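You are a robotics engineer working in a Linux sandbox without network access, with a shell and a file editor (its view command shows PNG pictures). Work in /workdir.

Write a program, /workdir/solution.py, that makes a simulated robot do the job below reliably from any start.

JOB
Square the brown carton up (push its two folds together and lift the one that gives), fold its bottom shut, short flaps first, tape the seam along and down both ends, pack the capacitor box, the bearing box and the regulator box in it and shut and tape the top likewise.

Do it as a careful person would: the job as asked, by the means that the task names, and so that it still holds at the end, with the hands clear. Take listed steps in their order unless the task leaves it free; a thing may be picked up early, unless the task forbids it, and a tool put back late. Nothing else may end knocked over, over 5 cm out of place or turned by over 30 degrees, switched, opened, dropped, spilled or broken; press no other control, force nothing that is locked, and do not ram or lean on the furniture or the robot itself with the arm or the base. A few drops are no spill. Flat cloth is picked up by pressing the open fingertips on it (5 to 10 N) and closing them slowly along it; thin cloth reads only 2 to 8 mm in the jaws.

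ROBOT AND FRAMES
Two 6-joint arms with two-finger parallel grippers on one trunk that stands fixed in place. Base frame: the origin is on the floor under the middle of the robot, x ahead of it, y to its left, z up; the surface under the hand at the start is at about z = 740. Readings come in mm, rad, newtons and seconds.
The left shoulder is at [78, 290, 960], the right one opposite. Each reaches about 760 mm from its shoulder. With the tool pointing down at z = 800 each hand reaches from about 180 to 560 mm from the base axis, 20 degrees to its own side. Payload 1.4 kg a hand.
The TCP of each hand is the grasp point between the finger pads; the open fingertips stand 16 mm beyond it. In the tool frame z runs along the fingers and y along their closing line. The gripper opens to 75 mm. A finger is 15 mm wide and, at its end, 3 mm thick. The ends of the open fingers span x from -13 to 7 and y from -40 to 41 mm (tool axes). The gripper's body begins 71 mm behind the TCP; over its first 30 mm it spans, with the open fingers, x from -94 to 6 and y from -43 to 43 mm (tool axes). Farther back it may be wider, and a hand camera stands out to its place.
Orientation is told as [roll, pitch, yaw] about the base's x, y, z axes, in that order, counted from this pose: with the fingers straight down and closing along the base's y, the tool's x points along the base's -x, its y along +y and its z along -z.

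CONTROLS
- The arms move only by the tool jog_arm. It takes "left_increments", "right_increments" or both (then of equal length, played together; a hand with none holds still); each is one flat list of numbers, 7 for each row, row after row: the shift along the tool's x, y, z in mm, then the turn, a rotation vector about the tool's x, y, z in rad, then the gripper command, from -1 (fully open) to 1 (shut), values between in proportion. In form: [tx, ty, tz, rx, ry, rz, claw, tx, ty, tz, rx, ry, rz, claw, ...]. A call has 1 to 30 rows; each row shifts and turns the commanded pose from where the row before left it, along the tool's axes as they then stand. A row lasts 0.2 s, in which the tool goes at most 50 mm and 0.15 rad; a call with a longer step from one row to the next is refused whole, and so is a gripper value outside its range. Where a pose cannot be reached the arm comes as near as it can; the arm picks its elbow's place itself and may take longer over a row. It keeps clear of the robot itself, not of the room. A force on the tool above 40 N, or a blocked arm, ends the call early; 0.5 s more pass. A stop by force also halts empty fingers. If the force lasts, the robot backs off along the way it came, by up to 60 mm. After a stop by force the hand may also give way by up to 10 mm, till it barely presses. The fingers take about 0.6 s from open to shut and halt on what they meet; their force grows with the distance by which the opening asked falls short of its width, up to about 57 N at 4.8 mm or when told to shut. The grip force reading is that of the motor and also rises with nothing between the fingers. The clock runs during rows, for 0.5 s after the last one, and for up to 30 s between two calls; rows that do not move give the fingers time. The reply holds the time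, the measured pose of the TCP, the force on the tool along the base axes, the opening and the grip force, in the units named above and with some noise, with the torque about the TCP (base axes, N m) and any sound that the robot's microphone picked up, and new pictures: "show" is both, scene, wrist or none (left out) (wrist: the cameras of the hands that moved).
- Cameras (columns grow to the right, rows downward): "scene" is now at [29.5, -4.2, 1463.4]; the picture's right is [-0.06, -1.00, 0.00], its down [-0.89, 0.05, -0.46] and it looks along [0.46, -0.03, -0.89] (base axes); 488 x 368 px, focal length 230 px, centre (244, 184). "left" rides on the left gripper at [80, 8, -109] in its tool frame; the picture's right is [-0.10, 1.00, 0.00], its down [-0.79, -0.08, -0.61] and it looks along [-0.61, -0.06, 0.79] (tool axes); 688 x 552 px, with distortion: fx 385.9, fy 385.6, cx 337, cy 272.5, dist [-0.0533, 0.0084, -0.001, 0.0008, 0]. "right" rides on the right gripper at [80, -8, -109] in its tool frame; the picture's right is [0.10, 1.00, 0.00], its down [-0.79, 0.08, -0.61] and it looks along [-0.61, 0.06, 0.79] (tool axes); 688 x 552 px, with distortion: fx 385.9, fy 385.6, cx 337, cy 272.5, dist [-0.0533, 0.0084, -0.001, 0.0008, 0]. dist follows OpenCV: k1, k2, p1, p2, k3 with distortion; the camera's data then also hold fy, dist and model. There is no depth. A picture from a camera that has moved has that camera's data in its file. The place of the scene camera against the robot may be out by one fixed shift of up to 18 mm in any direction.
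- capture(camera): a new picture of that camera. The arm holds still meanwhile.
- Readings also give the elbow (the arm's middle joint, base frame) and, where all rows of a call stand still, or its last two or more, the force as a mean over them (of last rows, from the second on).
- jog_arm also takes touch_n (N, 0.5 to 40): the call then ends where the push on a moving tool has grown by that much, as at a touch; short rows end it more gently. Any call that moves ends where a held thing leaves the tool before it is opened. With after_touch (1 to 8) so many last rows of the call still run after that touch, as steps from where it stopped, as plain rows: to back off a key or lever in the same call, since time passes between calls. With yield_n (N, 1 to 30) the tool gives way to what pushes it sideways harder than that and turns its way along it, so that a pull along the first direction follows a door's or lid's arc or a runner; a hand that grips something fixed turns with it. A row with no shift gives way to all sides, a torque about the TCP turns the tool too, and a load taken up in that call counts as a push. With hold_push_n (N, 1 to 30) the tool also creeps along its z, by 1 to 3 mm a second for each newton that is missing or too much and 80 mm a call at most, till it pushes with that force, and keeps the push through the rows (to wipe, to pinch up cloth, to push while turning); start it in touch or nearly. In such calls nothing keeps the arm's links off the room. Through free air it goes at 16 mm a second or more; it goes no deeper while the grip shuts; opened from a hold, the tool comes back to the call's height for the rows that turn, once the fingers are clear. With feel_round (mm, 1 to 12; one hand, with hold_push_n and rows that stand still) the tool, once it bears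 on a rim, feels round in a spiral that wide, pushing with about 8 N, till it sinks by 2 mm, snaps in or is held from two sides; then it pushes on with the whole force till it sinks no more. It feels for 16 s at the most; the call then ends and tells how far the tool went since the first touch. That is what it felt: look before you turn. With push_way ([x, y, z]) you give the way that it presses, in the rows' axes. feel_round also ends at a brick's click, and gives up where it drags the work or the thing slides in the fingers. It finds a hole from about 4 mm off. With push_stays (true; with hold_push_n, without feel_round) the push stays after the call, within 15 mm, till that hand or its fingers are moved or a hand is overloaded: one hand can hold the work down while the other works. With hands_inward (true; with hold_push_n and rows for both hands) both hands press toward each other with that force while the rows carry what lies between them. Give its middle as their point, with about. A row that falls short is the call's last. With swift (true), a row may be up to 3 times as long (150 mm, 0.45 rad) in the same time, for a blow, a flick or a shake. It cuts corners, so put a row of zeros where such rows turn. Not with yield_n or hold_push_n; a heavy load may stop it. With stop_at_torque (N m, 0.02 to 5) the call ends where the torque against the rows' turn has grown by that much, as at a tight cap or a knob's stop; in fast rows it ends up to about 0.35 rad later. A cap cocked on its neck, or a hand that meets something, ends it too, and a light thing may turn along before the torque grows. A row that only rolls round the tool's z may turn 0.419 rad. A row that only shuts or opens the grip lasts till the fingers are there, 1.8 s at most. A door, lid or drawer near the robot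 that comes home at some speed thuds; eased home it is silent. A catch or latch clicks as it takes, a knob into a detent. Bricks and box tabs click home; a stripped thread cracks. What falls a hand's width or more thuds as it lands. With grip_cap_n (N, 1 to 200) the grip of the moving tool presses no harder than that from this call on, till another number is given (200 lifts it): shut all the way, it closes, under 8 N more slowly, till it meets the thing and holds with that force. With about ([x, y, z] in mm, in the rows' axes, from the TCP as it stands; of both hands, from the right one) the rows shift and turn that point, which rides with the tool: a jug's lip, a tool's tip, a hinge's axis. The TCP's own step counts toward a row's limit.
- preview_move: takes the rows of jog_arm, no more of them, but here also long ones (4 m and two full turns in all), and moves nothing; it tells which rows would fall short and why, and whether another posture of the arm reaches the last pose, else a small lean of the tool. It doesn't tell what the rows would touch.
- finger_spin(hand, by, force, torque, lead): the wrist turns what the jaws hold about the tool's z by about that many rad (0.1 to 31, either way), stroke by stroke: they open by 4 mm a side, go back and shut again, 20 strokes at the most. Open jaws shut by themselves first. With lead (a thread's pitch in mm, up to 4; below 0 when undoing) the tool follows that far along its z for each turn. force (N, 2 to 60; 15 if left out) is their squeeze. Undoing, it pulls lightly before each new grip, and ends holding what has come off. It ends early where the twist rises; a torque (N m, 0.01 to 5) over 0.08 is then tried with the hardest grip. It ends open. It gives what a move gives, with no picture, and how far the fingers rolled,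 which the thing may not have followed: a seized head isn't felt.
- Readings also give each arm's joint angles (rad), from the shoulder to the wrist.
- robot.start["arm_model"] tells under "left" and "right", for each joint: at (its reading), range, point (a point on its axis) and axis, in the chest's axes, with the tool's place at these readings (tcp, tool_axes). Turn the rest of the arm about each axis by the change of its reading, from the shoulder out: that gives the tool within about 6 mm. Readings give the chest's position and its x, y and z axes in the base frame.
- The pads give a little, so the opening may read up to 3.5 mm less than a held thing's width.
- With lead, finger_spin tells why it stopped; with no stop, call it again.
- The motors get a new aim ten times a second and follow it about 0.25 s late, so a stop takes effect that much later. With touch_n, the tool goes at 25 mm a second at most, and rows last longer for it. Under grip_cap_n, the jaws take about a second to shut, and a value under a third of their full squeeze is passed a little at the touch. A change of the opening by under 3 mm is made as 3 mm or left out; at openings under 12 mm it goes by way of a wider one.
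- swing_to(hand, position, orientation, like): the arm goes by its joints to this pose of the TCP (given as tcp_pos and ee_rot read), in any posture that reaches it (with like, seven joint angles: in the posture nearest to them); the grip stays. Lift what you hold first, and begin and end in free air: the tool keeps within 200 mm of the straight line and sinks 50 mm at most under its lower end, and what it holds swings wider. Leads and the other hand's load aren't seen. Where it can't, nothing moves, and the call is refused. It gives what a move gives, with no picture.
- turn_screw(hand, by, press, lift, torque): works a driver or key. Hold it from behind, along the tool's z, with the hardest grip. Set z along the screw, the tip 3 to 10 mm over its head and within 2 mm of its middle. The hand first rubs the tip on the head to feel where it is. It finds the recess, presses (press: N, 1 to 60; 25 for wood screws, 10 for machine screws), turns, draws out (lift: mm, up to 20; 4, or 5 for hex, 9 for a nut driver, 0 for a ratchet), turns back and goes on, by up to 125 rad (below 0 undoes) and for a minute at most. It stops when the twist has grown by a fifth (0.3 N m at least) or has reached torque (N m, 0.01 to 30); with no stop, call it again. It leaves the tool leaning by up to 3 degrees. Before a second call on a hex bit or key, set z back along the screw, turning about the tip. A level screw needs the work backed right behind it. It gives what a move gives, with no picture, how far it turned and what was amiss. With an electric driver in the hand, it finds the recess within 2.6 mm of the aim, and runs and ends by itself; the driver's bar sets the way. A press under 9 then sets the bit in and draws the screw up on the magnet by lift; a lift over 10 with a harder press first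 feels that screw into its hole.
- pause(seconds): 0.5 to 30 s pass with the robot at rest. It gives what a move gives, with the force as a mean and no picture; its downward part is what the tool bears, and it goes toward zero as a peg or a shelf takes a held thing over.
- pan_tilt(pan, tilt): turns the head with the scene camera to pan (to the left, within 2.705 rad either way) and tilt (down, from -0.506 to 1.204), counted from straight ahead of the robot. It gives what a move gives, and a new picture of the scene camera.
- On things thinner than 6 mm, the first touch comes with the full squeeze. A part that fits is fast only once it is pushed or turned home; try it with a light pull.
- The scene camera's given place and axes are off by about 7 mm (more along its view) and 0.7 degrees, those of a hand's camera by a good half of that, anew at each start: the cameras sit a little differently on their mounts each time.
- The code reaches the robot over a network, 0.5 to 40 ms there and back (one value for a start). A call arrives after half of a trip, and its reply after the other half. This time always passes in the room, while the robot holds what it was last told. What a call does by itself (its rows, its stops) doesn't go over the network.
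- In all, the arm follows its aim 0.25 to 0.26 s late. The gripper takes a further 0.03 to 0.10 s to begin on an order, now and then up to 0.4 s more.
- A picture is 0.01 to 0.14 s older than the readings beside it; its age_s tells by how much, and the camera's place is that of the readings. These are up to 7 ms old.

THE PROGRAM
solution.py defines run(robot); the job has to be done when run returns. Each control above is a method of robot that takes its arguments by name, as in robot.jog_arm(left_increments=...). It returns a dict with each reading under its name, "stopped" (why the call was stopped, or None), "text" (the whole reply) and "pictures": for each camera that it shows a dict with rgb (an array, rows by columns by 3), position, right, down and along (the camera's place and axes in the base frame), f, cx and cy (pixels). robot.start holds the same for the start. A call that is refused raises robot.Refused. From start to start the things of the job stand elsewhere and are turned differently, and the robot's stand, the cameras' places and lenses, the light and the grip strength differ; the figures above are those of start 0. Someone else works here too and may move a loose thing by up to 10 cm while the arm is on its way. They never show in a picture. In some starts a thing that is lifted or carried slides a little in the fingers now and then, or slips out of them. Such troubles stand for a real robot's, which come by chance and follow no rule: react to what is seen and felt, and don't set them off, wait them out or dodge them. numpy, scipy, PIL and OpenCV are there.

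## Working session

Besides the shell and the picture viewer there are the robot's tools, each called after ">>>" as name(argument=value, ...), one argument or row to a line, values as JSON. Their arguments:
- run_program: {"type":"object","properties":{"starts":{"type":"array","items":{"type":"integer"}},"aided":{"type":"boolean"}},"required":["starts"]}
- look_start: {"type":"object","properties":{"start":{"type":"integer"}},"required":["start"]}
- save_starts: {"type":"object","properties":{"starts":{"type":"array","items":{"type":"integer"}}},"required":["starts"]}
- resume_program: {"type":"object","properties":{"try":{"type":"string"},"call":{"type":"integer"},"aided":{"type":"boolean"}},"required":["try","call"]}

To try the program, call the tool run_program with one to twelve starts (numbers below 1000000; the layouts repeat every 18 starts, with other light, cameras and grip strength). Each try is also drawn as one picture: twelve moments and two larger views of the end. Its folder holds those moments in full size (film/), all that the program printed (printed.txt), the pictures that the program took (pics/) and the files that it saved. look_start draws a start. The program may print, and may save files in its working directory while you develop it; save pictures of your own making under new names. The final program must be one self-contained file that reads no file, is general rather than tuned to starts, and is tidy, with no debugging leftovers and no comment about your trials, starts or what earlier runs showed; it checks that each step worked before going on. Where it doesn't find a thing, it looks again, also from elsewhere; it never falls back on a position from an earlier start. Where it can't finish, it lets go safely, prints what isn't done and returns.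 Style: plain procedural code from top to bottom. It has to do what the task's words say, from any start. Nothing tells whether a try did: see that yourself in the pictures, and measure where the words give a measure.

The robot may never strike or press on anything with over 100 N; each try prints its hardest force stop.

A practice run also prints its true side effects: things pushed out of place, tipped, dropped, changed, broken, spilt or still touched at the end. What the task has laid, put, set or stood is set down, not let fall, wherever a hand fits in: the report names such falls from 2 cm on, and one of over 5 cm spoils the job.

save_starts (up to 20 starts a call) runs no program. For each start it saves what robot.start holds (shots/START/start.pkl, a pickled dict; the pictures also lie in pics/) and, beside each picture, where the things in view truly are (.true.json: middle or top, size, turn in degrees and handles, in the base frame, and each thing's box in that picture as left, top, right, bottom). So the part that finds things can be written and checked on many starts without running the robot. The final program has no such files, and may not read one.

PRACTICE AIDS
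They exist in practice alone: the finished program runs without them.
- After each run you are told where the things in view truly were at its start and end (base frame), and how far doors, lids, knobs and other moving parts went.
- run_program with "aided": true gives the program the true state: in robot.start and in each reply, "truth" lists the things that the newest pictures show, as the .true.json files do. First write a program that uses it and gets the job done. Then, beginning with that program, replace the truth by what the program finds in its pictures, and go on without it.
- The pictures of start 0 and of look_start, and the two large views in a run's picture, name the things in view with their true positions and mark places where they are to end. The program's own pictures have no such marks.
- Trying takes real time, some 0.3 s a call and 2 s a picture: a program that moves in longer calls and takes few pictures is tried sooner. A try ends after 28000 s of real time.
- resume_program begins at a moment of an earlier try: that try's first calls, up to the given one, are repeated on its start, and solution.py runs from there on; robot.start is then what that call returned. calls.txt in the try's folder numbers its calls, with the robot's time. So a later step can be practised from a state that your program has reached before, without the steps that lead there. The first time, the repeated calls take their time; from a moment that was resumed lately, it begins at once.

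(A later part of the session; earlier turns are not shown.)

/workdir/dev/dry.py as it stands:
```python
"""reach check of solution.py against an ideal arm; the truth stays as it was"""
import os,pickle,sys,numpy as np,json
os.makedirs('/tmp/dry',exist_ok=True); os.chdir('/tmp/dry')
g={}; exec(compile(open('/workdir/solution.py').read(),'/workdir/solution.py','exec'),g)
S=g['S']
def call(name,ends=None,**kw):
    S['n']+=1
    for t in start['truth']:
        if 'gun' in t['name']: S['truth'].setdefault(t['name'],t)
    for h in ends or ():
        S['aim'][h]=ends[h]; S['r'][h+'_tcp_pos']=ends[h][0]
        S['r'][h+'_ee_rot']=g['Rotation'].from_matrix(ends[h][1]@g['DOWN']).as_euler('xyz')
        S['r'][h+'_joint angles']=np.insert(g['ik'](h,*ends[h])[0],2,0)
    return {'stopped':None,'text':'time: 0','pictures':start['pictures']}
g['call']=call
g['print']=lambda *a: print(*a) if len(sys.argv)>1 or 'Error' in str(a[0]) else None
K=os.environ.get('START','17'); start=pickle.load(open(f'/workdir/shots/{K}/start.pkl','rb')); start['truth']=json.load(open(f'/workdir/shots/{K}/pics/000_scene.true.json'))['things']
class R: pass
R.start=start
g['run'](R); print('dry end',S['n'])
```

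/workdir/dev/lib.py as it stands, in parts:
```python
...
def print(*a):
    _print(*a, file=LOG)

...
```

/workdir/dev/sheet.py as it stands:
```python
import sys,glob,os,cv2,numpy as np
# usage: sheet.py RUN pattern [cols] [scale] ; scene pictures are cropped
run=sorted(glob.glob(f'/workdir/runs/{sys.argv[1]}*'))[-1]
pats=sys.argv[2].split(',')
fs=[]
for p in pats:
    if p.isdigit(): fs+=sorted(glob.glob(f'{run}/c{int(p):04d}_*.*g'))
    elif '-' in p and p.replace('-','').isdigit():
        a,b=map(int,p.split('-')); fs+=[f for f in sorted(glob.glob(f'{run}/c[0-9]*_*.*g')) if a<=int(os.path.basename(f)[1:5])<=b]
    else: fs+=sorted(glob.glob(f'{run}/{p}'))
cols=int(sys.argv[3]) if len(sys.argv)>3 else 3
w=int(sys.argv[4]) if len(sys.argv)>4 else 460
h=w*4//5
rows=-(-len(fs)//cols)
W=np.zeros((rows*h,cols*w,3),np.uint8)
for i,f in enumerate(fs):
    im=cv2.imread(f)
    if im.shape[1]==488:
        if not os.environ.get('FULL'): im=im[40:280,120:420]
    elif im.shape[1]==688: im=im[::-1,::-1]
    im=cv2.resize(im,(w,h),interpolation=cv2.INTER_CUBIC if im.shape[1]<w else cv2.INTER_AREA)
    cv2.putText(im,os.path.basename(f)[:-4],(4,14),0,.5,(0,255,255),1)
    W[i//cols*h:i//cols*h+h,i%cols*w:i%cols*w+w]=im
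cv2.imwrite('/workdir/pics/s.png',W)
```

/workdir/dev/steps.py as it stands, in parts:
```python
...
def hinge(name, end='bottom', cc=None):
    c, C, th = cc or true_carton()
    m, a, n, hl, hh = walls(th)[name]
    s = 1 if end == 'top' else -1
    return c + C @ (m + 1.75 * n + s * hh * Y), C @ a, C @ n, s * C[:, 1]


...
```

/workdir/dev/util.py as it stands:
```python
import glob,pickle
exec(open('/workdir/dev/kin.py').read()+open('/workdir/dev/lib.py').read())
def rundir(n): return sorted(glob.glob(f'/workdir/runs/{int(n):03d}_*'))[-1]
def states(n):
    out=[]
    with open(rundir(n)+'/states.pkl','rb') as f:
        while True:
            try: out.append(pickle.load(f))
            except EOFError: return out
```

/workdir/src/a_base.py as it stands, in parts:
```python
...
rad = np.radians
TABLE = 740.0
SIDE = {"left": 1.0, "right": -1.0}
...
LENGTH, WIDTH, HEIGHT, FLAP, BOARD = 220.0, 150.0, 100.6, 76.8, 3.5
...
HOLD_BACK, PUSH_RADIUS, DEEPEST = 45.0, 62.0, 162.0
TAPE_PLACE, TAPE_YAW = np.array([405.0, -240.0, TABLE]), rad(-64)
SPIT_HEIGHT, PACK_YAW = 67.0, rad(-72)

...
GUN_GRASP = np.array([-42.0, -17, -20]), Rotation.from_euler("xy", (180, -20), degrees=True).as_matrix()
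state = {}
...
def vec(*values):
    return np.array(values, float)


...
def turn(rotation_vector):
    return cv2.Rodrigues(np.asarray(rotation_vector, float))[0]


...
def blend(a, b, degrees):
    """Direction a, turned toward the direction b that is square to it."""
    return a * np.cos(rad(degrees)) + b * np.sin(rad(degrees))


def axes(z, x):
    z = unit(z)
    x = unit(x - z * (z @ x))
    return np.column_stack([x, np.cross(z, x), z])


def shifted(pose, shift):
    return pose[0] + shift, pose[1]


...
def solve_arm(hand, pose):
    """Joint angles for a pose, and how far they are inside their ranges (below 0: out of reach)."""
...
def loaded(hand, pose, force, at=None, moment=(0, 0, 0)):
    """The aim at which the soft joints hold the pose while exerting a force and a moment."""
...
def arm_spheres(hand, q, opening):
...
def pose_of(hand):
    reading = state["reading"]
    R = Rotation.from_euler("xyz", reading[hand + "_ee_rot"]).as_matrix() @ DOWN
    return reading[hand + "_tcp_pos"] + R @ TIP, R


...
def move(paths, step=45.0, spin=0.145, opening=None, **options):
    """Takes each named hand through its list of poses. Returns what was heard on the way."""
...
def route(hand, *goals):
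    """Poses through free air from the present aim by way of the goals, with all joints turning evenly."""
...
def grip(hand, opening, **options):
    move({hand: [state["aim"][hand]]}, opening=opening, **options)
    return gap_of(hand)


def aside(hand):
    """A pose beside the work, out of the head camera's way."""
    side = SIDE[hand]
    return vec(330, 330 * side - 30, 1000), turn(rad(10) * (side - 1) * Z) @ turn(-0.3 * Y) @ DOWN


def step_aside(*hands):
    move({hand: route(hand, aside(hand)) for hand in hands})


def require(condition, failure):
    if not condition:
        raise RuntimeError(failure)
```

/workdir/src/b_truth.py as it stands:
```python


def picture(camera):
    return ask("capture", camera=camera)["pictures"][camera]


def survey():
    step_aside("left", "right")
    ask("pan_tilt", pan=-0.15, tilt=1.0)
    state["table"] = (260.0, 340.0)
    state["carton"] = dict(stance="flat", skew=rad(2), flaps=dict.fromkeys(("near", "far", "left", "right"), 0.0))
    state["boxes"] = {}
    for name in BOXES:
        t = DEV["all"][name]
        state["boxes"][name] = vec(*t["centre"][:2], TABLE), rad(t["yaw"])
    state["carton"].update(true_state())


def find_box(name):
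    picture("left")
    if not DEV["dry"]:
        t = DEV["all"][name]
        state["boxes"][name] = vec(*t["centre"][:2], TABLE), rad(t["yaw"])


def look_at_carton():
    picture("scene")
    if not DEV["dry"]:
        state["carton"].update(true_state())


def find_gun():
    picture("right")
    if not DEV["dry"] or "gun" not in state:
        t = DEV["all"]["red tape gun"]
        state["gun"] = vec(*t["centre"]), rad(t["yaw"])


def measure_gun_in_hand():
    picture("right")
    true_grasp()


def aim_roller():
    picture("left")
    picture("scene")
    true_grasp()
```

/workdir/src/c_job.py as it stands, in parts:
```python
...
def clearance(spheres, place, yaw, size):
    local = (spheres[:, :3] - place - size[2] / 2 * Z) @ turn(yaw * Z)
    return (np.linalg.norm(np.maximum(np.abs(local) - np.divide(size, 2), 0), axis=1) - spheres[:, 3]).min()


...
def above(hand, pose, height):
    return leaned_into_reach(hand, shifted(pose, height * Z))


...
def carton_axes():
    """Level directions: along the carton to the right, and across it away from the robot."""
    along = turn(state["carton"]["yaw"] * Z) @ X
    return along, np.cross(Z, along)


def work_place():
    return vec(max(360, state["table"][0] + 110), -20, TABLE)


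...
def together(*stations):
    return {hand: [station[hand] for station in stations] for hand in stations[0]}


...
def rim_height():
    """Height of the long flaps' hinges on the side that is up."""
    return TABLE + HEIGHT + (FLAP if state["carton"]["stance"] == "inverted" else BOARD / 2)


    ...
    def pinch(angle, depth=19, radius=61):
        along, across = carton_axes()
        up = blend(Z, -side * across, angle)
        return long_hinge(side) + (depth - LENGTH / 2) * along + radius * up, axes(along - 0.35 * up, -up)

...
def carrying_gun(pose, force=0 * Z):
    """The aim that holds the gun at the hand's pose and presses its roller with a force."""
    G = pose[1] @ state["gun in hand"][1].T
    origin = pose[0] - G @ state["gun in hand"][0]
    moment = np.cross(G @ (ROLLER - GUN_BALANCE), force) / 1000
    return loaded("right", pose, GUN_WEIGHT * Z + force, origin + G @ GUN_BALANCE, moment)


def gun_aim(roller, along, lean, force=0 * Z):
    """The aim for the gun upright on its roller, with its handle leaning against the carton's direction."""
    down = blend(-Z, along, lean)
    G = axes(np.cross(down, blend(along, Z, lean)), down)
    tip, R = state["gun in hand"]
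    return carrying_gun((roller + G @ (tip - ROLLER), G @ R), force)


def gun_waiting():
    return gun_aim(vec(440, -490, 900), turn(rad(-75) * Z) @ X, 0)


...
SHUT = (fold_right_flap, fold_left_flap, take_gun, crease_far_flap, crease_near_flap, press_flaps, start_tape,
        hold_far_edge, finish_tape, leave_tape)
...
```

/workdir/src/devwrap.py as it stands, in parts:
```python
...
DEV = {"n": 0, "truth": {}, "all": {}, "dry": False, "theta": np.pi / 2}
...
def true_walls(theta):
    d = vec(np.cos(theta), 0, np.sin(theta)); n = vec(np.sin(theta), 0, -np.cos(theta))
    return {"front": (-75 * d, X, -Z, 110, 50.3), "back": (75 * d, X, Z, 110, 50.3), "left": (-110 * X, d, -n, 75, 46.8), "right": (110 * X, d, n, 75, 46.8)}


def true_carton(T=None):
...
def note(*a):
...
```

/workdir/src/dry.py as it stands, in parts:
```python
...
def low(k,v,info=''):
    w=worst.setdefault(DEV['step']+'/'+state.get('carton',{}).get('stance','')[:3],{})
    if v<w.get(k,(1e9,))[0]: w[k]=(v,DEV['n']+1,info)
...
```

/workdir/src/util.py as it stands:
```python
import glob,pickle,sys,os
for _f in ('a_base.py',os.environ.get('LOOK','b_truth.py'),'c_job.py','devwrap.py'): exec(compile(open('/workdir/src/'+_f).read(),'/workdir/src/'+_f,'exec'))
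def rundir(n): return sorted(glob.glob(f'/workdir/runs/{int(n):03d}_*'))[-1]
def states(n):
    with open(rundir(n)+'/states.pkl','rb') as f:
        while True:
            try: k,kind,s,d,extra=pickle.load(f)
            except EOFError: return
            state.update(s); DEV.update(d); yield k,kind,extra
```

>>> resume_program(
  try="052_start17",
  call=164,
  aided=true,
)

```text
start 17: the program ran to its end; ended at 328 s after 12 calls; force stops 0; side effects: pk capacitor is still touched; picture: runs/053_start17/film.png
truly, at the start (base frame, mm): brown carton middle [290.0, -25.0, 742.0], turned -90.0 degrees; capacitor box middle [392.0, 158.0, 758.0], turned -68.0 degrees; brown carton inside top [245.0, -25.0, 818.0], turned -90.0 degrees; bearing box middle [414.0, 297.0, 754.0], turned 44.0 degrees; regulator box middle [501.0, 176.0, 762.0], turned 169.0 degrees; brown carton left wall middle [290.0, 10.0, 748.0], turned to 2.0 degrees (shut 90.0, open 0.0); brown carton front bottom flap middle [201.0, -25.0, 742.0], turned to 0.0 degrees (shut 90.0, open 0.0); brown carton left bottom flap middle [205.0, 10.0, 748.0], turned to 0.0 degrees (shut 90.0, open 0.0); brown carton back wall middle [290.0, -175.0, 751.0], turned to 178.0 degrees (shut 90.0, open 0.0); brown carton back bottom flap middle [201.0, -175.0, 751.0], turned to 0.0 degrees (shut 90.0, open 0.0); brown carton left top flap middle [375.0, 10.0, 748.0], turned to 0.0 degrees (shut 90.0, open 0.0); brown carton front top flap middle [379.0, -25.0, 742.0], turned to 0.0 degrees (shut 90.0, open 0.0); brown carton back top flap middle [379.0, -175.0, 751.0], turned to 0.0 degrees (shut 90.0, open 0.0); carton leaflet middle [669.0, -100.0, 873.0], turned -90.0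 degrees; red tape gun middle [304.0, -466.0, 769.0], turned 10.0 degrees
truly, at the end (base frame, mm): brown carton middle [369.0, -216.0, 792.0], turned -56.0 degrees; capacitor box middle [312.0, -254.0, 851.0], turned -94.0 degrees; brown carton inside top [305.0, -259.0, 748.0], turned -56.0 degrees; bearing box middle [414.0, 297.0, 754.0], turned 44.0 degrees; regulator box middle [314.0, 280.0, 762.0], turned -178.0 degrees; brown carton front top flap middle [370.0, -216.0, 881.0], turned to -0.6 degrees (shut 90.0, open 0.0); brown carton back top flap middle [244.0, -304.0, 881.0], turned to 0.9 degrees (shut 90.0, open 0.0); brown carton right top flap middle [368.0, -353.0, 877.0], turned to 1.1 degrees (shut 90.0, open 0.0); brown carton left top flap middle [240.0, -162.0, 877.0], turned to -10.3 degrees (shut 90.0, open 0.0); brown carton back wall middle [243.0, -304.0, 792.0], turned to 91.5 degrees (shut 90.0, open 0.0); brown carton left wall middle [244.0, -167.0, 792.0], turned to 88.5 degrees (shut 90.0, open 0.0); brown carton front bottom flap middle [337.0, -237.0, 742.0], turned to 90.2 degrees (shut 90.0, open 0.0); brown carton back bottom flap middle [275.0, -283.0, 742.0], turned to 90.2 degrees (shut 90.0, open 0.0); brown carton right wall middle [368.0, -354.0, 792.0], turned to 88.5 degrees (shut 90.0, open 0.0); brown carton left bottom flap middle [266.0, -198.0, 746.0], turned to 89.9 degrees (shut 90.0, open 0.0); brown carton right bottom flap middle [346.0, -322.0, 746.0], turned to 89.9 degrees (shut 90.0, open 0.0)
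truly, parts that move: brown carton left wall turns from 90 (shut) to 0 (open) degrees: 2 at the start, 2 to 88.5 on the way, 88.5 at the end; brown carton front bottom flap turns from 90 (shut) to 0 (open) degrees: 0 at the start, 0 to 90.3 on the way, 90.2 at the end; brown carton left bottom flap turns from 90 (shut) to 0 (open) degrees: 0 at the start, 0 to 92.3 on the way, 89.9 at the end; brown carton back wall turns from 90 (shut) to 0 (open) degrees: 178 at the start, 91.5 to 178 on the way, 91.5 at the end; brown carton back bottom flap turns from 90 (shut) to 0 (open) degrees: 0 at the start, 0 to 90.4 on the way, 90.2 at the end; brown carton left top flap turns from 90 (shut) to 0 (open) degrees: 0 at the start, -10.3 to 5.7 on the way, -10.3 at the end; brown carton front top flap turns from 90 (shut) to 0 (open) degrees: 0 at the start, -1.1 to 0.7 on the way, -0.6 at the end; brown carton back top flap turns from 90 (shut) to 0 (open) degrees: 0 at the start, 0 to 1.1 on the way, 0.9 at the end
```

```bash
cd /workdir; ./l 053; cd src; ./tr 53 164-176 l; cd ..; python3 dev/sheet.py 053 164-176,film/*1[01]*.png 3 500; ls runs/053*/film
```

```text
/workdir/runs/053_start17
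  164 == pack_capacitor t=312 real=0 | w=88  [370. -19. 792.] yaw -75
  ## 176 ['left hand out of reach, approached as far as the arm can: row 2 (row 2: the arm is stretched; short by 16.0 mm and 0.105 rad)']
y", line 989, in run
    STEPS[i]()
    ~~~~~~~~^^
  File "solution.py", line 826, in pack_capacitor
    pack_box("capacitor box", 42, 20, 2 * BOARD + 5)
    ~~~~~~~~^^^^^^^^^^^^^^^^^^^^^^^^^^^^^^^^^^^^^^^^
  File "solution.py", line 815, in pack_box
    move({"left": [shifted(pose, 25 * Z)]}, step=20)
    ~~~~^^^^^^^^^^^^^^^^^^^^^^^^^^^^^^^^^^^^^^^^^^^^
  File "solution.py", line 216, in move
    require(not trouble or "left the tool" in trouble, f"a move was stopped ({trouble})")
    ~~~~~~~^^^^^^^^^^^^^^^^^^^^^^^^^^^^^^^^^^^^^^^^^^^^^^^^^^^^^^^^^^^^^^^^^^^^^^^^^^^^^^
  File "solution.py", line 262, in require
    raise RuntimeError(failure)
RuntimeError: a move was stopped (out of reach)

  176 failed | w=88 tl=-10 [ 306. -260.  792.] yaw -56
  165 l [509. 283. 830.] rel [-559.  202.   90.] F [-7.  1. -1.] g 74.9 | w=88 bb=90 bf=90 bl=90 tl=-10 [ 296. -271.  871.] yaw -91 tilt [28. 42. 35.]
  167 l [522. 283. 761.] rel [-558.  216.   21.] F [1. 0. 1.] g 60.9 | w=88 tl=-10 [ 296. -271.  871.] yaw -91 tilt [28. 42. 35.]
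  168 l [509. 282. 743.] rel [-557.  204.    3.] F [ 4.  1. -1.] g 60.9 | w=88 tl=-10 [ 296. -271.  871.] yaw -91 tilt [28. 42. 35.]
  169 l [523. 282. 763.] rel [-556.  220.   23.] F [-6.  0.  0.] g 60.9 | w=88 tl=-10 [ 296. -271.  871.] yaw -91 tilt [28. 42. 35.]
  170 l [521. 282. 762.] rel [-555.  220.   22.] F [-3.  1.  1.] g 35.3 | w=88 tl=-10 [ 296. -271.  871.] yaw -91 tilt [28. 42. 35.]
  171 l [526. 282. 837.] rel [-556.  225.   97.] F [ 6. -1. -0.] g 35.3 | w=88 tl=-10 [ 296. -272.  871.] yaw -91 tilt [28. 43. 35.]
  172 l [331. 299. 999.] rel [-572.   32.  259.] F [ 4. -1.  1.] g 35.3 | w=88 tl=-10 [ 295. -272.  871.] yaw -90 tilt [28. 43. 35.]
  174 l [ 295. -278.  892.] rel [  8. -19. 152.] F [ 3. -5.  0.] g 35.3 | w=88 tl=-10 [ 306. -260.  792.] yaw -56
  176 l [ 304. -277.  878.] rel [ 13. -11. 138.] F [-3.  5. -0.] g 35.3 | w=88 tl=-10 [ 306. -260.  792.] yaw -56
00_241s.png
01_255s.png
02_255s.png
03_269s.png
04_284s.png
05_284s.png
06_300s.png
07_300s.png
08_313s.png
09_323s.png
10_323s.png
11_328s.png
```

View /workdir/runs/053_start17/film.png

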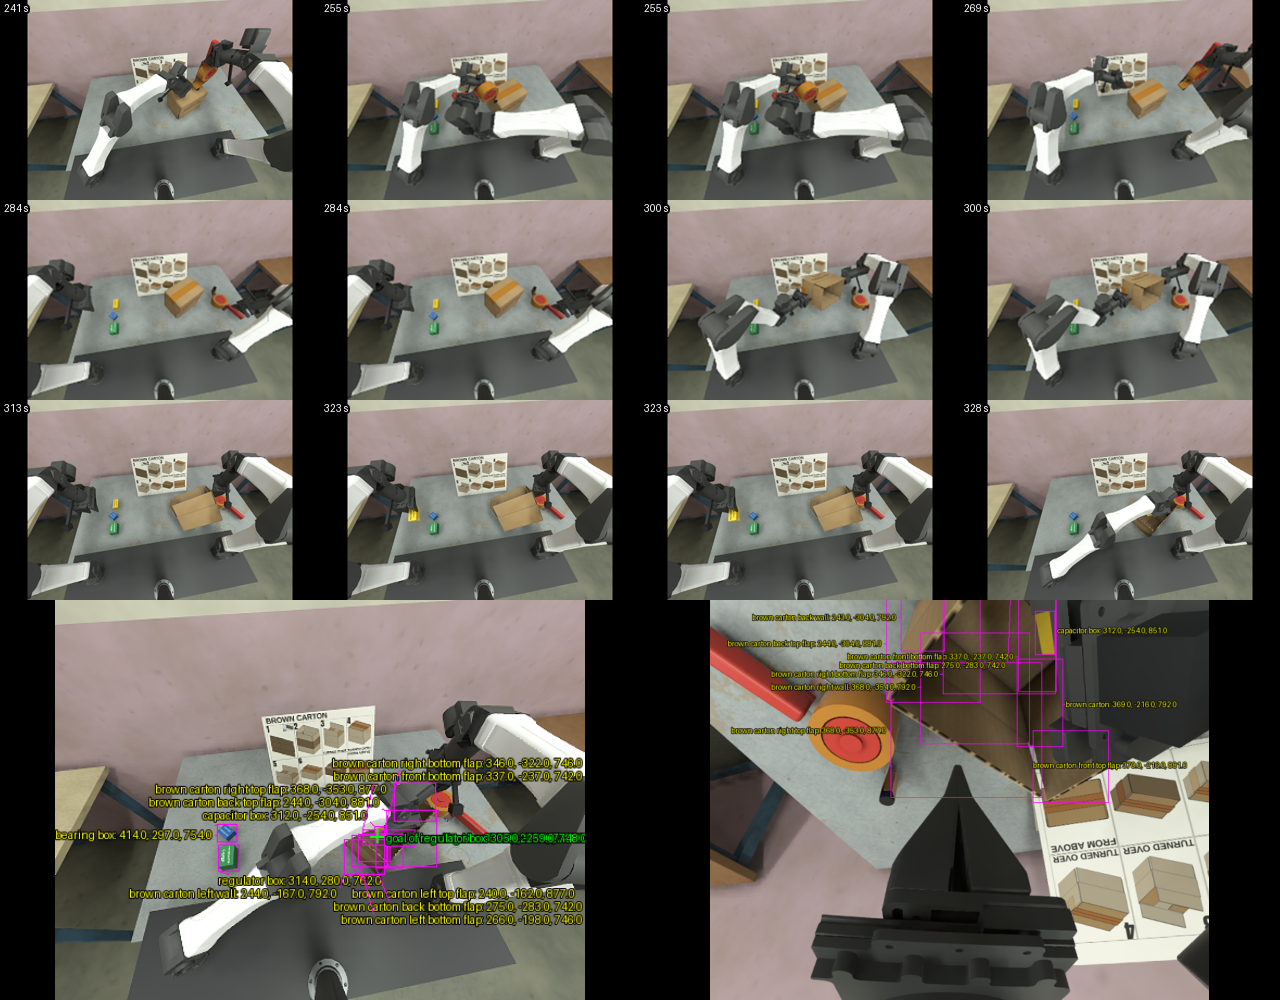

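```bash
cd /workdir/src; cat > /tmp/g.py <<'E'
exec(open('/workdir/src/util.py').read())
for k,kind,extra in states(52):
    if 155<=k<=162 and kind=='jog_arm':
        c,C,th=true_carton()
        print(k,*[(h[0],(C.T@(pose_of(h)[0]-c)).round(),(pose_of(h)[0]-state['aim'][h][0]).round(),np.round(state['reading'][h+'_ft_force'])) for h in SIDE],(C.T@pose_of('left')[1][:,1]*100).round())
E
python3 /tmp/g.py | sed 's/array//g'
```

```text
155 ('l', ([-148.,   13.,    0.]), ([  43., -397., -147.]), ([1., 0., 1.])) ('r', ([147.,  10.,   2.]), ([ 189.,    7., -144.]), ([ 0., -0.,  1.])) [ 25. -97.   0.]
156 ('l', ([-114.,    4.,   -1.]), ([ 16., -29.,  12.]), ([-3.,  7.,  1.])) ('r', ([110.,  20.,  -2.]), ([-20.,  31.,  -4.]), ([ 4., -6., -0.])) [ 23. -97.  -1.]
157 ('l', ([-114.,    4.,   -0.]), ([ 6., 11., 66.]), ([-2.,  4., -2.])) ('r', ([109.,  20.,  -2.]), ([ 23., -28.,  88.]), ([ 3., -5., -1.])) [   9. -100.   -0.]
158 ('l', ([-109.,   33.,  -12.]), ([ -1.,   7., -18.]), ([-4.,  4., -1.])) ('r', ([109.,  15., -13.]), ([ 13., -24., -16.]), ([ 2., -5., -2.])) [ -5. -98. -17.]
159 ('l', ([-110.,   34.,   14.]), ([ -4.,   5., -14.]), ([-3.,  5.,  0.])) ('r', ([109.,  31., -13.]), ([ 16., -25., -17.]), ([ 3., -4., -2.])) [ -2. -76. -65.]
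160 ('l', ([-115.,   29.,    4.]), ([ -61.,  222., -105.]), ([-2.,  4.,  1.])) ('r', ([112.,  28.,  -8.]), ([ -81.,  170., -113.]), ([ 3., -6.,  0.])) [-44. -90.   2.]
161 ('l', ([-116.,   27.,    4.]), ([ -1.,   4., -43.]), ([-2.,  7.,  0.])) ('r', ([111.,  23., -10.]), ([ 24., -19., -41.]), ([ 1., -5.,  3.])) [-48. -88.  -0.]
162 ('l', ([-156.,  146.,    8.]), ([-16.,  41., 119.]), ([-1.,  0., -2.])) ('r', ([146., 143.,  -8.]), ([ 33., -52., 124.]), ([-0., -0., -2.])) [-69. -72.   4.]
```

```bash
cd /workdir/src; cat > /tmp/g.py <<'E'
exec(open('/workdir/src/util.py').read())
def test(hand,at,yaw,end,beta,pitch,roll,op):
    s=SIDE[hand]; res=[]
    for t in np.linspace(0,1,7):
        way=t
        C=turn((yaw+way*(rad(-90)-yaw))*Z)@turn(-rad(90*t)*X)
        mid=vec(*at,867)*(1-way)+vec(*end,817)*way
        mid[2]=740+127*np.cos(rad(90*t))+77*np.sin(rad(90*t))+12*np.sin(np.pi*t)
        e=blend(Y,-Z,pitch); a=s*X
        R=axes(blend(a,e,beta),e-a)@turn(rad(roll)*Z)
        for spare in ((0,25) if t in(0,1) else (0,)):
            pose=mid-C@a*(113.5+spare),C@R
            q,m=solve_arm(hand,pose); m2=solve_arm(hand,loaded(hand,pose,C@a*8))[1] if m>0 else m
            S=arm_spheres(hand,q,op)
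            L=(S[:,:3]-mid)@C+38*Z
            d=np.linalg.norm(np.maximum(np.abs(L)-(113.5,78.5,89),0),axis=1)-S[:,3]
            far=np.linalg.norm((S[:,:3]-pose[0])@pose[1]*(1,0,1),axis=1)>35
            lf=(573+(S[:,2]-740)*.364-S[:,0])*.94-S[:,3]
            res.append((min(m,m2)*100,d[far].min(),(S[:,2]-S[:,3]).min()-740,lf.min()))
    return np.min(res,0)
for hand in SIDE:
    out=[]
    for beta in (10,20,30,40,50,60,70,80):
        for pitch in (0,10,20,30,40):
            for roll in (0,90,180,270):
                r=np.min([test(hand,at,rad(y),(430,-40),beta,pitch,roll,60 if roll%180==0 else 0) for at,y in (((405,-240),-62),((430,-245),-68))],0)
                if r[0]>3 and r[1]>2: out.append((beta,pitch,roll,r.round()))
    print(hand); [print(o) for o in out]
E
python3 /tmp/g.py | sed 's/array//g'
```

```text
left
(10, 30, 270, ([ 4., 22., 13., 19.]))
(10, 40, 0, ([ 5., 18.,  8., 42.]))
(10, 40, 270, ([ 8., 22.,  3., 16.]))
(20, 20, 0, ([12., 11., 24., 71.]))
(20, 20, 270, ([13., 20., 42., 25.]))
(20, 30, 0, ([19., 11., 25., 50.]))
(20, 30, 270, ([22., 20., 29., 14.]))
(20, 40, 0, ([16., 11., 28., 33.]))
(20, 40, 270, ([21., 20., 17.,  5.]))
(30, 10, 0, ([12.,  4., 51., 97.]))
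(30, 10, 270, ([14., 17., 36., 44.]))
(30, 20, 0, ([28.,  4., 50., 71.]))
(30, 20, 270, ([30., 17., 50., 25.]))
(30, 30, 0, ([32.,  4., 49., 46.]))
(30, 30, 270, ([35., 17., 45.,  9.]))
(30, 40, 0, ([12.,  4., 49., 24.]))
(30, 40, 270, ([ 8., 17., 31., -4.]))
(40, 0, 270, ([ 4., 13., 24., 75.]))
(40, 10, 270, ([25., 13., 39., 49.]))
(40, 20, 270, ([46., 13., 56., 25.]))
(40, 30, 270, ([22., 13., 60.,  5.]))
(50, 0, 270, ([11.,  9., 24., 83.]))
(50, 10, 270, ([40.,  9., 42., 53.]))
(50, 20, 270, ([38.,  9., 62., 25.]))
(50, 30, 270, ([ 8.,  9., 70.,  1.]))
(60, 0, 270, ([19.,  4., 24., 90.]))
(60, 10, 270, ([30.,  4., 45., 57.]))
(60, 20, 270, ([26.,  4., 67., 26.]))
right
(60, 10, 90, ([ 5.,  4., 45., 53.]))
(60, 10, 180, ([ 8., 19., 66., 92.]))
(60, 20, 90, ([19.,  4., 67., 24.]))
(60, 20, 180, ([23., 19., 61., 68.]))
(60, 30, 180, ([ 8., 19., 56., 45.]))
(70, 10, 180, ([ 9., 14., 68., 96.]))
(70, 20, 180, ([25., 14., 62., 68.]))
(80, 10, 180, ([18.,  7., 70., 99.]))
(80, 20, 180, ([22.,  7., 64., 68.]))
```

```bash
cd /workdir; ./l 051 | cut -c1-220; ./l 050 | cut -c1-150 | grep -v " F " | head -40
```

```text
/workdir/runs/051_start17
  105 == crease_near_flap t=182 real=0 | w=90 bb=46 bl=92 br=87 [ 415. -248.  866.] yaw -67
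  111 rolled [0.7 2.3 0.2] | w=89 bb=46 bf=84 bl=92 br=89 tb=3 [ 426. -245.  866.] yaw -69
  115 == press_flaps t=218 real=43 | w=88 bb=46 bf=46 bl=92 br=88 tb=2 [ 432. -244.  866.] yaw -67
  118 press 3.1398015413733056 | w=88 bb=48 bf=53 bl=92 br=88 [ 431. -244.  866.] yaw -67
  119 press 2.9606909611244094 | w=88 bb=60 bf=64 bl=92 br=88 [ 431. -244.  866.] yaw -67
  120 press 1.699234807441135 | w=88 bb=77 bf=77 bl=92 br=89 [ 431. -244.  866.] yaw -67
  121 press 0.1434649888223292 | w=88 bb=90 bf=89 bl=92 br=90 [ 431. -244.  866.] yaw -67
  122 press -0.6404751228288671 | w=88 bb=90 bf=89 bl=92 br=90 [ 431. -244.  866.] yaw -67
  123 == start_tape t=228 real=53 | w=88 bb=90 bf=89 bl=92 br=90 [ 431. -244.  866.] yaw -67
  grasp [-39.7 -17.2 -21.9] [ 0.5 -2.6  2.1]
  127 roll (124, -55, -10, -5, 0) heard: rip | w=88 bb=90 bf=89 bl=92 br=90 [ 431. -244.  866.] yaw -67 roller [121.   3. -49.] lean -11 true [126.   2. -50.]
  128 roll (124, -5, -5, -5, 0) heard: rip | w=88 bb=90 bf=89 bl=92 br=90 [ 431. -244.  866.] yaw -67 roller [120.   1.  -6.] lean -6 true [126.   0.  -7.]
  129 roll (110, 18, -2, 0, 1)  | w=88 bb=90 bf=89 bl=92 br=90 [ 431. -244.  866.] yaw -67 roller [112.   3.  19.] lean -2 true [114.   2.  19.]
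  ## 130 ['heard: rip, rip']
  130 roll (30, 12, 0, 0, 16) heard: rip, rip | w=88 bb=90 bf=90 bl=92 br=90 tb=2 [ 432. -244.  866.] yaw -67 roller [55. -4.  9.] lean 4 true [60. -2. 12.]
  131 == hold_far_edge t=241 real=70 | w=88 bb=90 bf=90 bl=92 br=90 tb=2 [ 432. -244.  866.] yaw -67
Traceback (most recent call last):
  File "solution.py", line 976, in run
    STEPS[i]()
    ~~~~~~~~^^
  File "solution.py", line 725, in hold_far_edge
    move({"left": route("left", shifted(hold, 25 * Z))}, opening=0)
                  ~~~~~^^^^^^^^^^^^^^^^^^^^^^^^^^^^^^^
  File "solution.py", line 224, in route
    raise RuntimeError(f"the {hand} hand cannot reach {goal[0].round()}")
RuntimeError: the left hand cannot reach [ 456. -147.  944.]

  132 failed | w=88 bb=90 bf=90 bl=92 br=90 tb=2 [ 432. -244.  866.] yaw -67
/workdir/runs/050_start17
  33 == stand_up t=56 real=0 | w=68  [433. -73. 813.] yaw -93
  38 tipped | w=69 bb=5 [ 362. -123.  867.] yaw -94
  42 == fold_right_flap t=76 real=14 | w=69  [ 362. -123.  866.] yaw -95
  65 == fold_left_flap t=109 real=50 | w=87 br=99 [367. -36. 866.] yaw -92
  87 == take_gun t=140 real=80 | w=88 bl=92 br=81 [367. -22. 866.] yaw -91
  grasp [-40.7 -19.8 -23.4] [ 0.5 -2.8  1.9]
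  95 == crease_far_flap t=154 real=92 | w=88 bl=92 br=81 [367. -22. 866.] yaw -91
  101 rolled [-1.4  0.4  0.7] | w=91 bb=85 bl=92 br=89 tb=4 [ 420. -248.  866.] yaw -66
  105 == crease_near_flap t=182 real=124 | w=90 bb=46 bl=92 br=87 [ 415. -248.  866.] yaw -67
  109 rolled [0.9 2.4 0.2] | w=89 bb=46 bf=83 bl=92 br=89 tb=3 [ 425. -245.  867.] yaw -68
  113 == press_flaps t=197 real=143 | w=88 bb=46 bf=41 bl=92 br=88 tb=2 [ 432. -245.  866.] yaw -67
  115 press 3.4590122070791085 | w=88 bb=47 bf=41 bl=92 br=88 [ 422. -247.  866.] yaw -65
  116 press 4.8674900482811605 | w=88 bb=49 bf=41 bl=92 br=88 [ 416. -249.  866.] yaw -64
  117 press 5.137676824266096 | w=88 bb=52 bf=41 bl=92 br=88 [ 411. -252.  866.] yaw -63
  118 press 7.9706030699698225 | w=88 bb=56 bf=41 bl=92 br=88 tb=2 [ 415. -250.  868.] yaw -63
  119 press 13.086882040146985 | w=88 bb=60 bf=41 bl=92 br=89 tb=3 [ 420. -248.  871.] yaw -63 tilt [  0. -87.  -3.]
  120 == start_tape t=207 real=154 | w=88 bb=60 bf=41 bl=92 br=89 tb=3 [ 420. -248.  871.] yaw -63 tilt [  0. -87.  -3.]
  grasp [-39.9 -17.1 -21.6] [ 0.5 -2.5  1.3]
  124 roll (124, -55, -10, -5, 0)  | w=87 bb=62 bf=41 bl=92 br=89 tb=4 [ 424. -244.  872.] yaw -63 tilt [  0. -86.  -4.] roller [123.  -2. -53.] lean 
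  125 roll (124, -5, -5, -5, 0)  | w=87 bb=64 bf=41 bl=92 br=89 tb=5 [ 425. -243.  873.] yaw -64 tilt [  0. -84.  -6.] roller [122.  -4. -13.] lean -6
Traceback (most recent call last):
  File "solution.py", line 974, in run
    STEPS[i]()
    ~~~~~~~~^^
  File "solution.py", line 712, in start_tape
    require("rip" in roll((124, -30, -10, -5, 0), (124, -5, -5, -5, 0)), "the tape did not take")
    ~~~~~~~^^^^^^^^^^^^^^^^^^^^^^^^^^^^^^^^^^^^^^^^^^^^^^^^^^^^^^^^^^^^^^^^^^^^^^^^^^^^^^^^^^^^^^
  File "solution.py", line 258, in require
    raise RuntimeError(failure)
RuntimeError: the tape did not take

  125 failed | w=87 bb=64 bf=41 bl=92 br=89 tb=5 [ 425. -243.  873.] yaw -64 tilt [  0. -84.  -6.]
```

```bash
cd /workdir/src; ./tr 52 143-155 r | cut -c1-200
```

```text
  143 r [ 370.  -41. 1155.] rel [-212.   23.  415.] F [-1. -3. -8.] g 21.7 | w=88 bb=90 bf=90 bl=92 br=90 [ 432. -246.  867.] yaw -67
  144 r [ 472. -518. 1089.] rel [266. -71. 349.] F [ 1.  0. -2.] g 21.7 | w=88 bb=90 bf=90 bl=92 br=90 [ 432. -246.  867.] yaw -67
  145 r [ 472. -518. 1089.] rel [266. -70. 349.] F [ 1. -0. -2.] g 21.7 | w=88 bb=90 bf=90 bl=92 br=90 [ 432. -246.  867.] yaw -67
  146 r [ 472. -518. 1089.] rel [266. -70. 349.] F [ 1. -1. -2.] g 21.7 | w=88 bb=90 bf=90 bl=92 br=90 [ 432. -245.  866.] yaw -67
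  148 r [ 352. -576.  828.] rel [ 259. -254.   88.] F [ 0. -1. -2.] g 21.7 | w=88 bb=90 bf=90 bl=92 [ 446. -226.  866.] yaw -61
  149 r [ 359. -576.  787.] rel [ 263. -248.   47.] F [-0. -0.  2.] g 0.0 | w=88 bb=90 bf=90 bl=92 [ 446. -226.  866.] yaw -61
  150 r [ 359. -577.  785.] rel [ 263. -248.   45.] F [-5.  1. 13.] g 0.0 | w=88 bb=90 bf=90 bl=92 [ 446. -226.  866.] yaw -61
  151 r [ 370. -595.  788.] rel [ 285. -247.   48.] F [ 0. -2. 10.] g 59.8 | w=88 bb=90 bf=90 [ 446. -226.  866.] yaw -61
  152 r [ 345. -570.  865.] rel [ 250. -257.  125.] F [-0.  1. -1.] g 60.2 | w=88 bb=90 bf=90 bl=92 [ 446. -226.  866.] yaw -61
  153 r [ 333. -360.  998.] rel [  62. -164.  258.] F [ 0. -0. -1.] g 60.2 | w=88 bb=90 bf=90 bl=92 [ 446. -226.  866.] yaw -61
  155 r [ 519. -353.  856.] rel [147.   2. 116.] F [ 0. -0.  1.] g 0.0 | w=88 bb=90 bf=90 bl=92 [ 446. -226.  866.] yaw -61
```

```bash
cd /workdir/src; cat > /tmp/g.py <<'E'
exec(open('/workdir/src/util.py').read())
for k,kind,extra in states(52):
    if 143<=k<=153 and kind=='jog_arm':
        t=DEV['truth'].get('red tape gun'); p,R=pose_of('right')
        print(k,t and (t['centre'],t['handles'],t['yaw'],t['size'],(R.T@(t['centre']-p)).round(),(R.T@(t['handles'][0]-p)).round()),p.round(),np.degrees(state['reading']['right_ee_rot']).round())
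E
python3 /tmp/g.py | sed 's/array//g'; tail -25 ../runs/052*/calls.txt | head -12 | cut -c1-200
```

```text
143 ([362.0, -73.0, 1121.0], [[340.0, -24.0, 1199.0]], -65.0, [307.0, 125.0, 58.0], ([46., -9., -3.]), ([-41.,   5., -39.])) [ 370.  -41. 1155.] [-54. -57.  71.]
144 ([456.0, -542.0, 1048.0], [[451.0, -525.0, 1142.0]], 2.0, [307.0, 125.0, 58.0], ([ 47., -17.,  -5.]), ([-41.,  -4., -40.])) [ 472. -518. 1089.] [ -7. -68.  21.]
145 ([456.0, -542.0, 1048.0], [[451.0, -525.0, 1142.0]], 3.0, [307.0, 125.0, 58.0], ([ 47., -17.,  -5.]), ([-41.,  -4., -40.])) [ 472. -518. 1089.] [ -7. -68.  21.]
146 ([456.0, -542.0, 1048.0], [[451.0, -525.0, 1142.0]], 2.0, [307.0, 125.0, 58.0], ([ 47., -17.,  -5.]), ([-41.,  -4., -40.])) [ 472. -518. 1089.] [ -7. -68.  21.]
148 ([384.0, -547.0, 846.0], [[306.0, -600.0, 844.0]], 24.0, [307.0, 125.0, 58.0], ([ 45., -12.,  -2.]), ([-43.,   2., -33.])) [ 352. -576.  828.] [   2.   21. -153.]
149 ([391.0, -554.0, 769.0], [[317.0, -613.0, 769.0]], 28.0, [307.0, 125.0, 58.0], ([28., -7., 32.]), ([-57.,  14.,  -5.])) [ 359. -576.  787.] [   3.   24. -153.]
150 ([392.0, -554.0, 769.0], [[318.0, -614.0, 769.0]], 28.0, [307.0, 125.0, 58.0], ([29., -7., 31.]), ([-55.,  16.,  -8.])) [ 359. -577.  785.] [   2.   25. -154.]
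151 ([392.0, -548.0, 769.0], [[315.0, -604.0, 769.0]], 26.0, [307.0, 125.0, 58.0], ([ 29., -36.,  31.]), ([-56., -17.,  -8.])) [ 370. -595.  788.] [   7.   26. -153.]
152 ([388.0, -544.0, 769.0], [[307.0, -594.0, 769.0]], 21.0, [307.0, 125.0, 58.0], ([ 13.,  -4., 107.]), ([-76.,   8.,  74.])) [ 345. -570.  865.] [  -1.   21. -156.]
153 ([388.0, -544.0, 769.0], [[307.0, -594.0, 769.0]], 21.0, [307.0, 125.0, 58.0], ([ -44., -154.,  252.]), ([  11., -230.,  235.])) [ 333. -360.  998.] [  0. -17. -21.]
140 257.8 s capture
141 259.2 s jog_arm
142 260.5 s jog_arm
143 264.2 s jog_arm
144 267.5 s jog_arm
145 269.1 s jog_arm
146 272.6 s jog_arm
147 272.6 s capture
148 278.1 s jog_arm
149 279.6 s jog_arm
150 280.9 s jog_arm
151 282.1 s jog_arm
```

```bash
cd /workdir/src; ./sub dry.py <<'E'
                c=state.get('carton',{})
===>
                c=state.get('carton',{})
                if h=='right' and 'gun in hand' in state:
                    G=P[h][1]@GUN_GRASP[1].T; o=P[h][0]-G@GUN_GRASP[0]
                    g=np.array([(33+30*np.cos(t),7.5+30*np.sin(t),z,25) for t in np.arange(8)*np.pi/4 for z in(-8,8)]+[(x,y,z,12) for x,y in((141.5,-50.5),(125,-24),(105,-35)) for z in(-18,18)]+[(x,-17,0,16) for x in(-140,-110,-80)])
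                    g=np.c_[o+g[:,:3]@G.T,g[:,3]]
                    d=(573+(g[:,2]-740)*.364-g[:,0])*.94-g[:,3]; d=np.maximum(np.maximum(d,g[:,2]-g[:,3]-1005),-400-g[:,1]-g[:,3]); low('leaf',d.min(),'gun')
                    if DEV['step'] in('take_gun','rest_gun','return_gun','leave_tape','crease_far_flap'):
                        low('guncarton',clearance(np.r_[g,a],c['at'],c['yaw'],(227,157,rim_height()-740+77*np.cos(rad(min(c['flaps'].values()))))),h)
=====
lim=dict(
===>
lim=dict(guncarton=35,
=====
DEV['step'] not in('turn_over',) and not DEV['step'].startswith('pack')
===>
os.environ.get('CARTON')
E
./sub c_job.py <<'E'
def stand_up():
...
    look_at_carton()
===>
def stand_up(stance, goal, yaw):
    """Pinches the upper near flap of the lying carton and stands the carton on its far side."""
    carton, (along, across) = state["carton"], carton_axes()
    wall = WIDTH * blend(along, Z, np.degrees(carton["skew"]))
    start = carton["at"] + wall + 5 * Z - 89 * across
    R = axes(blend(across, -Z, 8), along)
    move({"right": route("right", (start - 30 * across + 130 * Z, R))
          + [(start - 55 * across + height * Z, R) for height in (60, 10)]}, opening=75)
    move({"right": [(start, R)]}, step=20)
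    require(1 < grip("right", 0, grip_cap_n=200) < 6, "the flap was missed")
    edge = carton["at"] + (HEIGHT / 2 + (FLAP if stance == "inverted" else BOARD / 2)) * across
    foot = goal - turn(-np.pi / 2 * along) @ wall / 2 - BOARD * across

    def tipped(angle, lag=0):
        way = min(angle / 70, 1)
        pivot = edge + way * (foot - edge) + (12 * np.sin(np.pi * way) + 6 * np.sin(2 * rad(angle))) * Z
        swing = turn(way * (yaw - carton["yaw"]) * Z)
        tip = pivot + turn(-rad(angle) * along) @ (start - edge)
        return goal + swing @ (tip - goal), swing @ turn(-rad(angle - lag) * along) @ R

    move({"right": [tipped(angle) for angle in (14, 28, 42, 56, 70)]}, step=25, spin=0.1)
    move({"right": [tipped(80, 4), tipped(90, 14)]}, step=12)
    note("tipped")
    grip("right", 60)
    move({"right": [shifted(tipped(90, 35), 55 * Z)]})
    step_aside("right")
    carton.update(stance=stance, at=goal, yaw=yaw, flaps=dict.fromkeys(carton["flaps"], 0.0))
    look_at_carton()


def stand_on_top_flaps():
    stand_up("inverted", work_place() - 110 * Y, -np.pi / 2)
=====
    roll((100, 12, -2, -1, 6), (50, 12, 0, -2, 8), (35, 12, 0, -2, 12))
===>
    roll((100, 12, -2, -0.5, 6), (50, 12, 0, -1, 8), (35, 12, 0, -1, 12))
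=====
    roll((0, 12, 5, -2, 8), (-70, 12, 30, -1.5, 6), (-100, 12, 45, -1.5, 5))
...
    for lean in (45, 35, 25, 15):
===>
    roll((0, 12, 5, -1, 8), (-60, 12, 20, -0.5, 6), (-90, 12, 30, -0.3, 5))
    roll((-110, 12, 35, -0.3, 4), (-124, 3, 40, 0, 1), (-131, -16, 48, 0, 0))
    roll((-124, -16, 48, 3, 0))
    roll((-124, -35, 48, 4, 0))
    roll((-124, -58, 48, 4, 0))
    picture("left")
    for lean in (35, 25, 15):
=====
def crease_long_flap(side, carry):
    """Pinches the left end of a long flap and rolls it over its hinge, first carrying the carton if asked."""
===>
def crease_long_flap(side):
    """Pinches the left end of a long flap, slides the carton to the taping place and rolls the flap over its hinge."""
=====
    if carry:
        carton.update(at=TAPE_PLACE.copy(), yaw=TAPE_YAW)
        move({"left": [pinch(0)]}, step=20, spin=0.08)
===>
    carton.update(at=TAPE_PLACE.copy(), yaw=TAPE_YAW)
    move({"left": [pinch(0)]}, step=20, spin=0.08)
=====
    crease_long_flap(1, True)
===>
    crease_long_flap(1)
=====
    crease_long_flap(-1, False)
===>
    crease_long_flap(-1)
=====
    move({"right": route("right", gun_waiting())})
===>
    move({"right": route("right", carrying_gun(above("right", pose, 250)), gun_waiting())})
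=====
    move({"right": route("right", gun_waiting(), carrying_gun(shifted(pose, 70 * Z)))})
===>
    move({"right": route("right", gun_waiting(), *(carrying_gun(above("right", pose, height)) for height in (250, 70)))})
=====
    return gun_aim(vec(440, -490, 900), turn(rad(-75) * Z) @ X, 0)
===>
    return gun_aim(vec(430, -480, 950), turn(rad(-75) * Z) @ X, 0)
=====
def turn_over():
...
    look_at_carton()


def pack_box
===>
def lay_on_side():
    """Takes the carton between its end walls and lays it down with its opening toward the robot."""
    carton = state["carton"]
    look_at_carton()
    goal = vec(430, -70, TABLE)

    def station(angle, force, spare=0.0, lift=0.0):
        way = min(angle / 75, 1)
        C = turn((carton["yaw"] * (1 - way) - way * np.pi / 2) * Z) @ turn(-rad(angle) * X)
        height = (FLAP + HEIGHT / 2) * np.cos(rad(angle)) + (WIDTH / 2 + BOARD) * np.sin(rad(angle)) + lift
        middle = carton["at"] + way * (goal - carton["at"]) + height * Z
        aims = {}
        for hand, lean in (("left", 24), ("right", 66)):
            inward, forward = SIDE[hand] * C @ X, C @ blend(Y, -Z, 21)
            R = axes(blend(inward, forward, lean), SIDE[hand] * (forward - inward))
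            aims[hand] = loaded(hand, (middle - (LENGTH / 2 + BOARD + spare) * inward, R), force * inward)
        return aims

    state["opening"].update(left=56, right=0)
    move({hand: route(hand, above(hand, pose, 90), pose) for hand, pose in station(0, 0, 35).items()})
    move(together(station(0, 0), station(0, 8)), step=10)
    note("squeezed")
    move(together(*(station(angle, 8, lift=18) for angle in (0, 15, 30, 45))), step=20, spin=0.1)
    note("half")
    move(together(*(station(angle, 8, lift=18) for angle in (60, 75, 88))), step=20, spin=0.1)
    note("turned")
    move(together(station(90, 8, lift=-6), station(90, 0, lift=-3), station(90, 0, 30)), step=12)
    note("down")
    move({hand: route(hand, above(hand, pose, 120), aside(hand)) for hand, pose in station(90, 0, 35).items()})
    carton.update(stance="lying", at=goal, yaw=-np.pi / 2, taped=True)
    look_at_carton()


def stand_upright():
    stand_up("upright", work_place(), PACK_YAW)


def pack_box
=====
square_up, stand_up, *SHUT, rest_gun, turn_over,
===>
square_up, stand_on_top_flaps, *SHUT, rest_gun, lay_on_side, stand_upright,
E
sed -i 's/np.array(\[405.0, -240.0, TABLE\])/np.array([392.0, -240.0, TABLE])/; s/^SPIT_HEIGHT, PACK_YAW = 67.0, rad(-72)/PACK_YAW = rad(-72)/' a_base.py
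./sub devwrap.py <<'E'
    elif C[2, 1] > .7:
===>
    elif C[2, 2] < -.7:
        c = c + C @ true_walls(th)["back"][0]; th = np.pi - th
    elif C[2, 1] > .7:
E
V=1 ./mk 99
```

```text
clear_work_place/fla {'leaf': (5, 6, 'left')}
square_up/fla {'table': (4, 28, 'left')}
stand_on_top_flaps/lyi {'reach': (3, 32, 'right[ 1.1  0.6  2.8 -1.5  2.7 -1.3]')}
leave_tape/inv {'guncarton': (20, 138, 'right')}
hold_far_edge/upr {'table': (11, 297, 'left')}
finish_tape/upr {'table': (11, 298, 'left')}
leave_tape/upr {'table': (11, 309, 'left'), 'guncarton': (21, 308, 'right')}
return_gun/upr {'guncarton': (30, 314, 'right')}
dry end 317 calls 501 s {'survey': 2, 'clear_work_place': 21, 'square_up': 25, 'stand_on_top_flaps': 18, 'fold_right_flap': 56, 'fold_left_flap': 55, 'take_gun': 30, 'crease_far_flap': 38, 'crease_near_flap': 29, 'press_flaps': 17, 'start_tape': 25, 'hold_far_edge': 10, 'finish_tape': 41, 'leave_tape': 15, 'rest_gun': 15, 'lay_on_side': 18, 'stand_upright': 19, 'pack_capacitor': 18, 'pack_regulator': 17, 'pack_bearing': 17, 'return_gun': 16}
```

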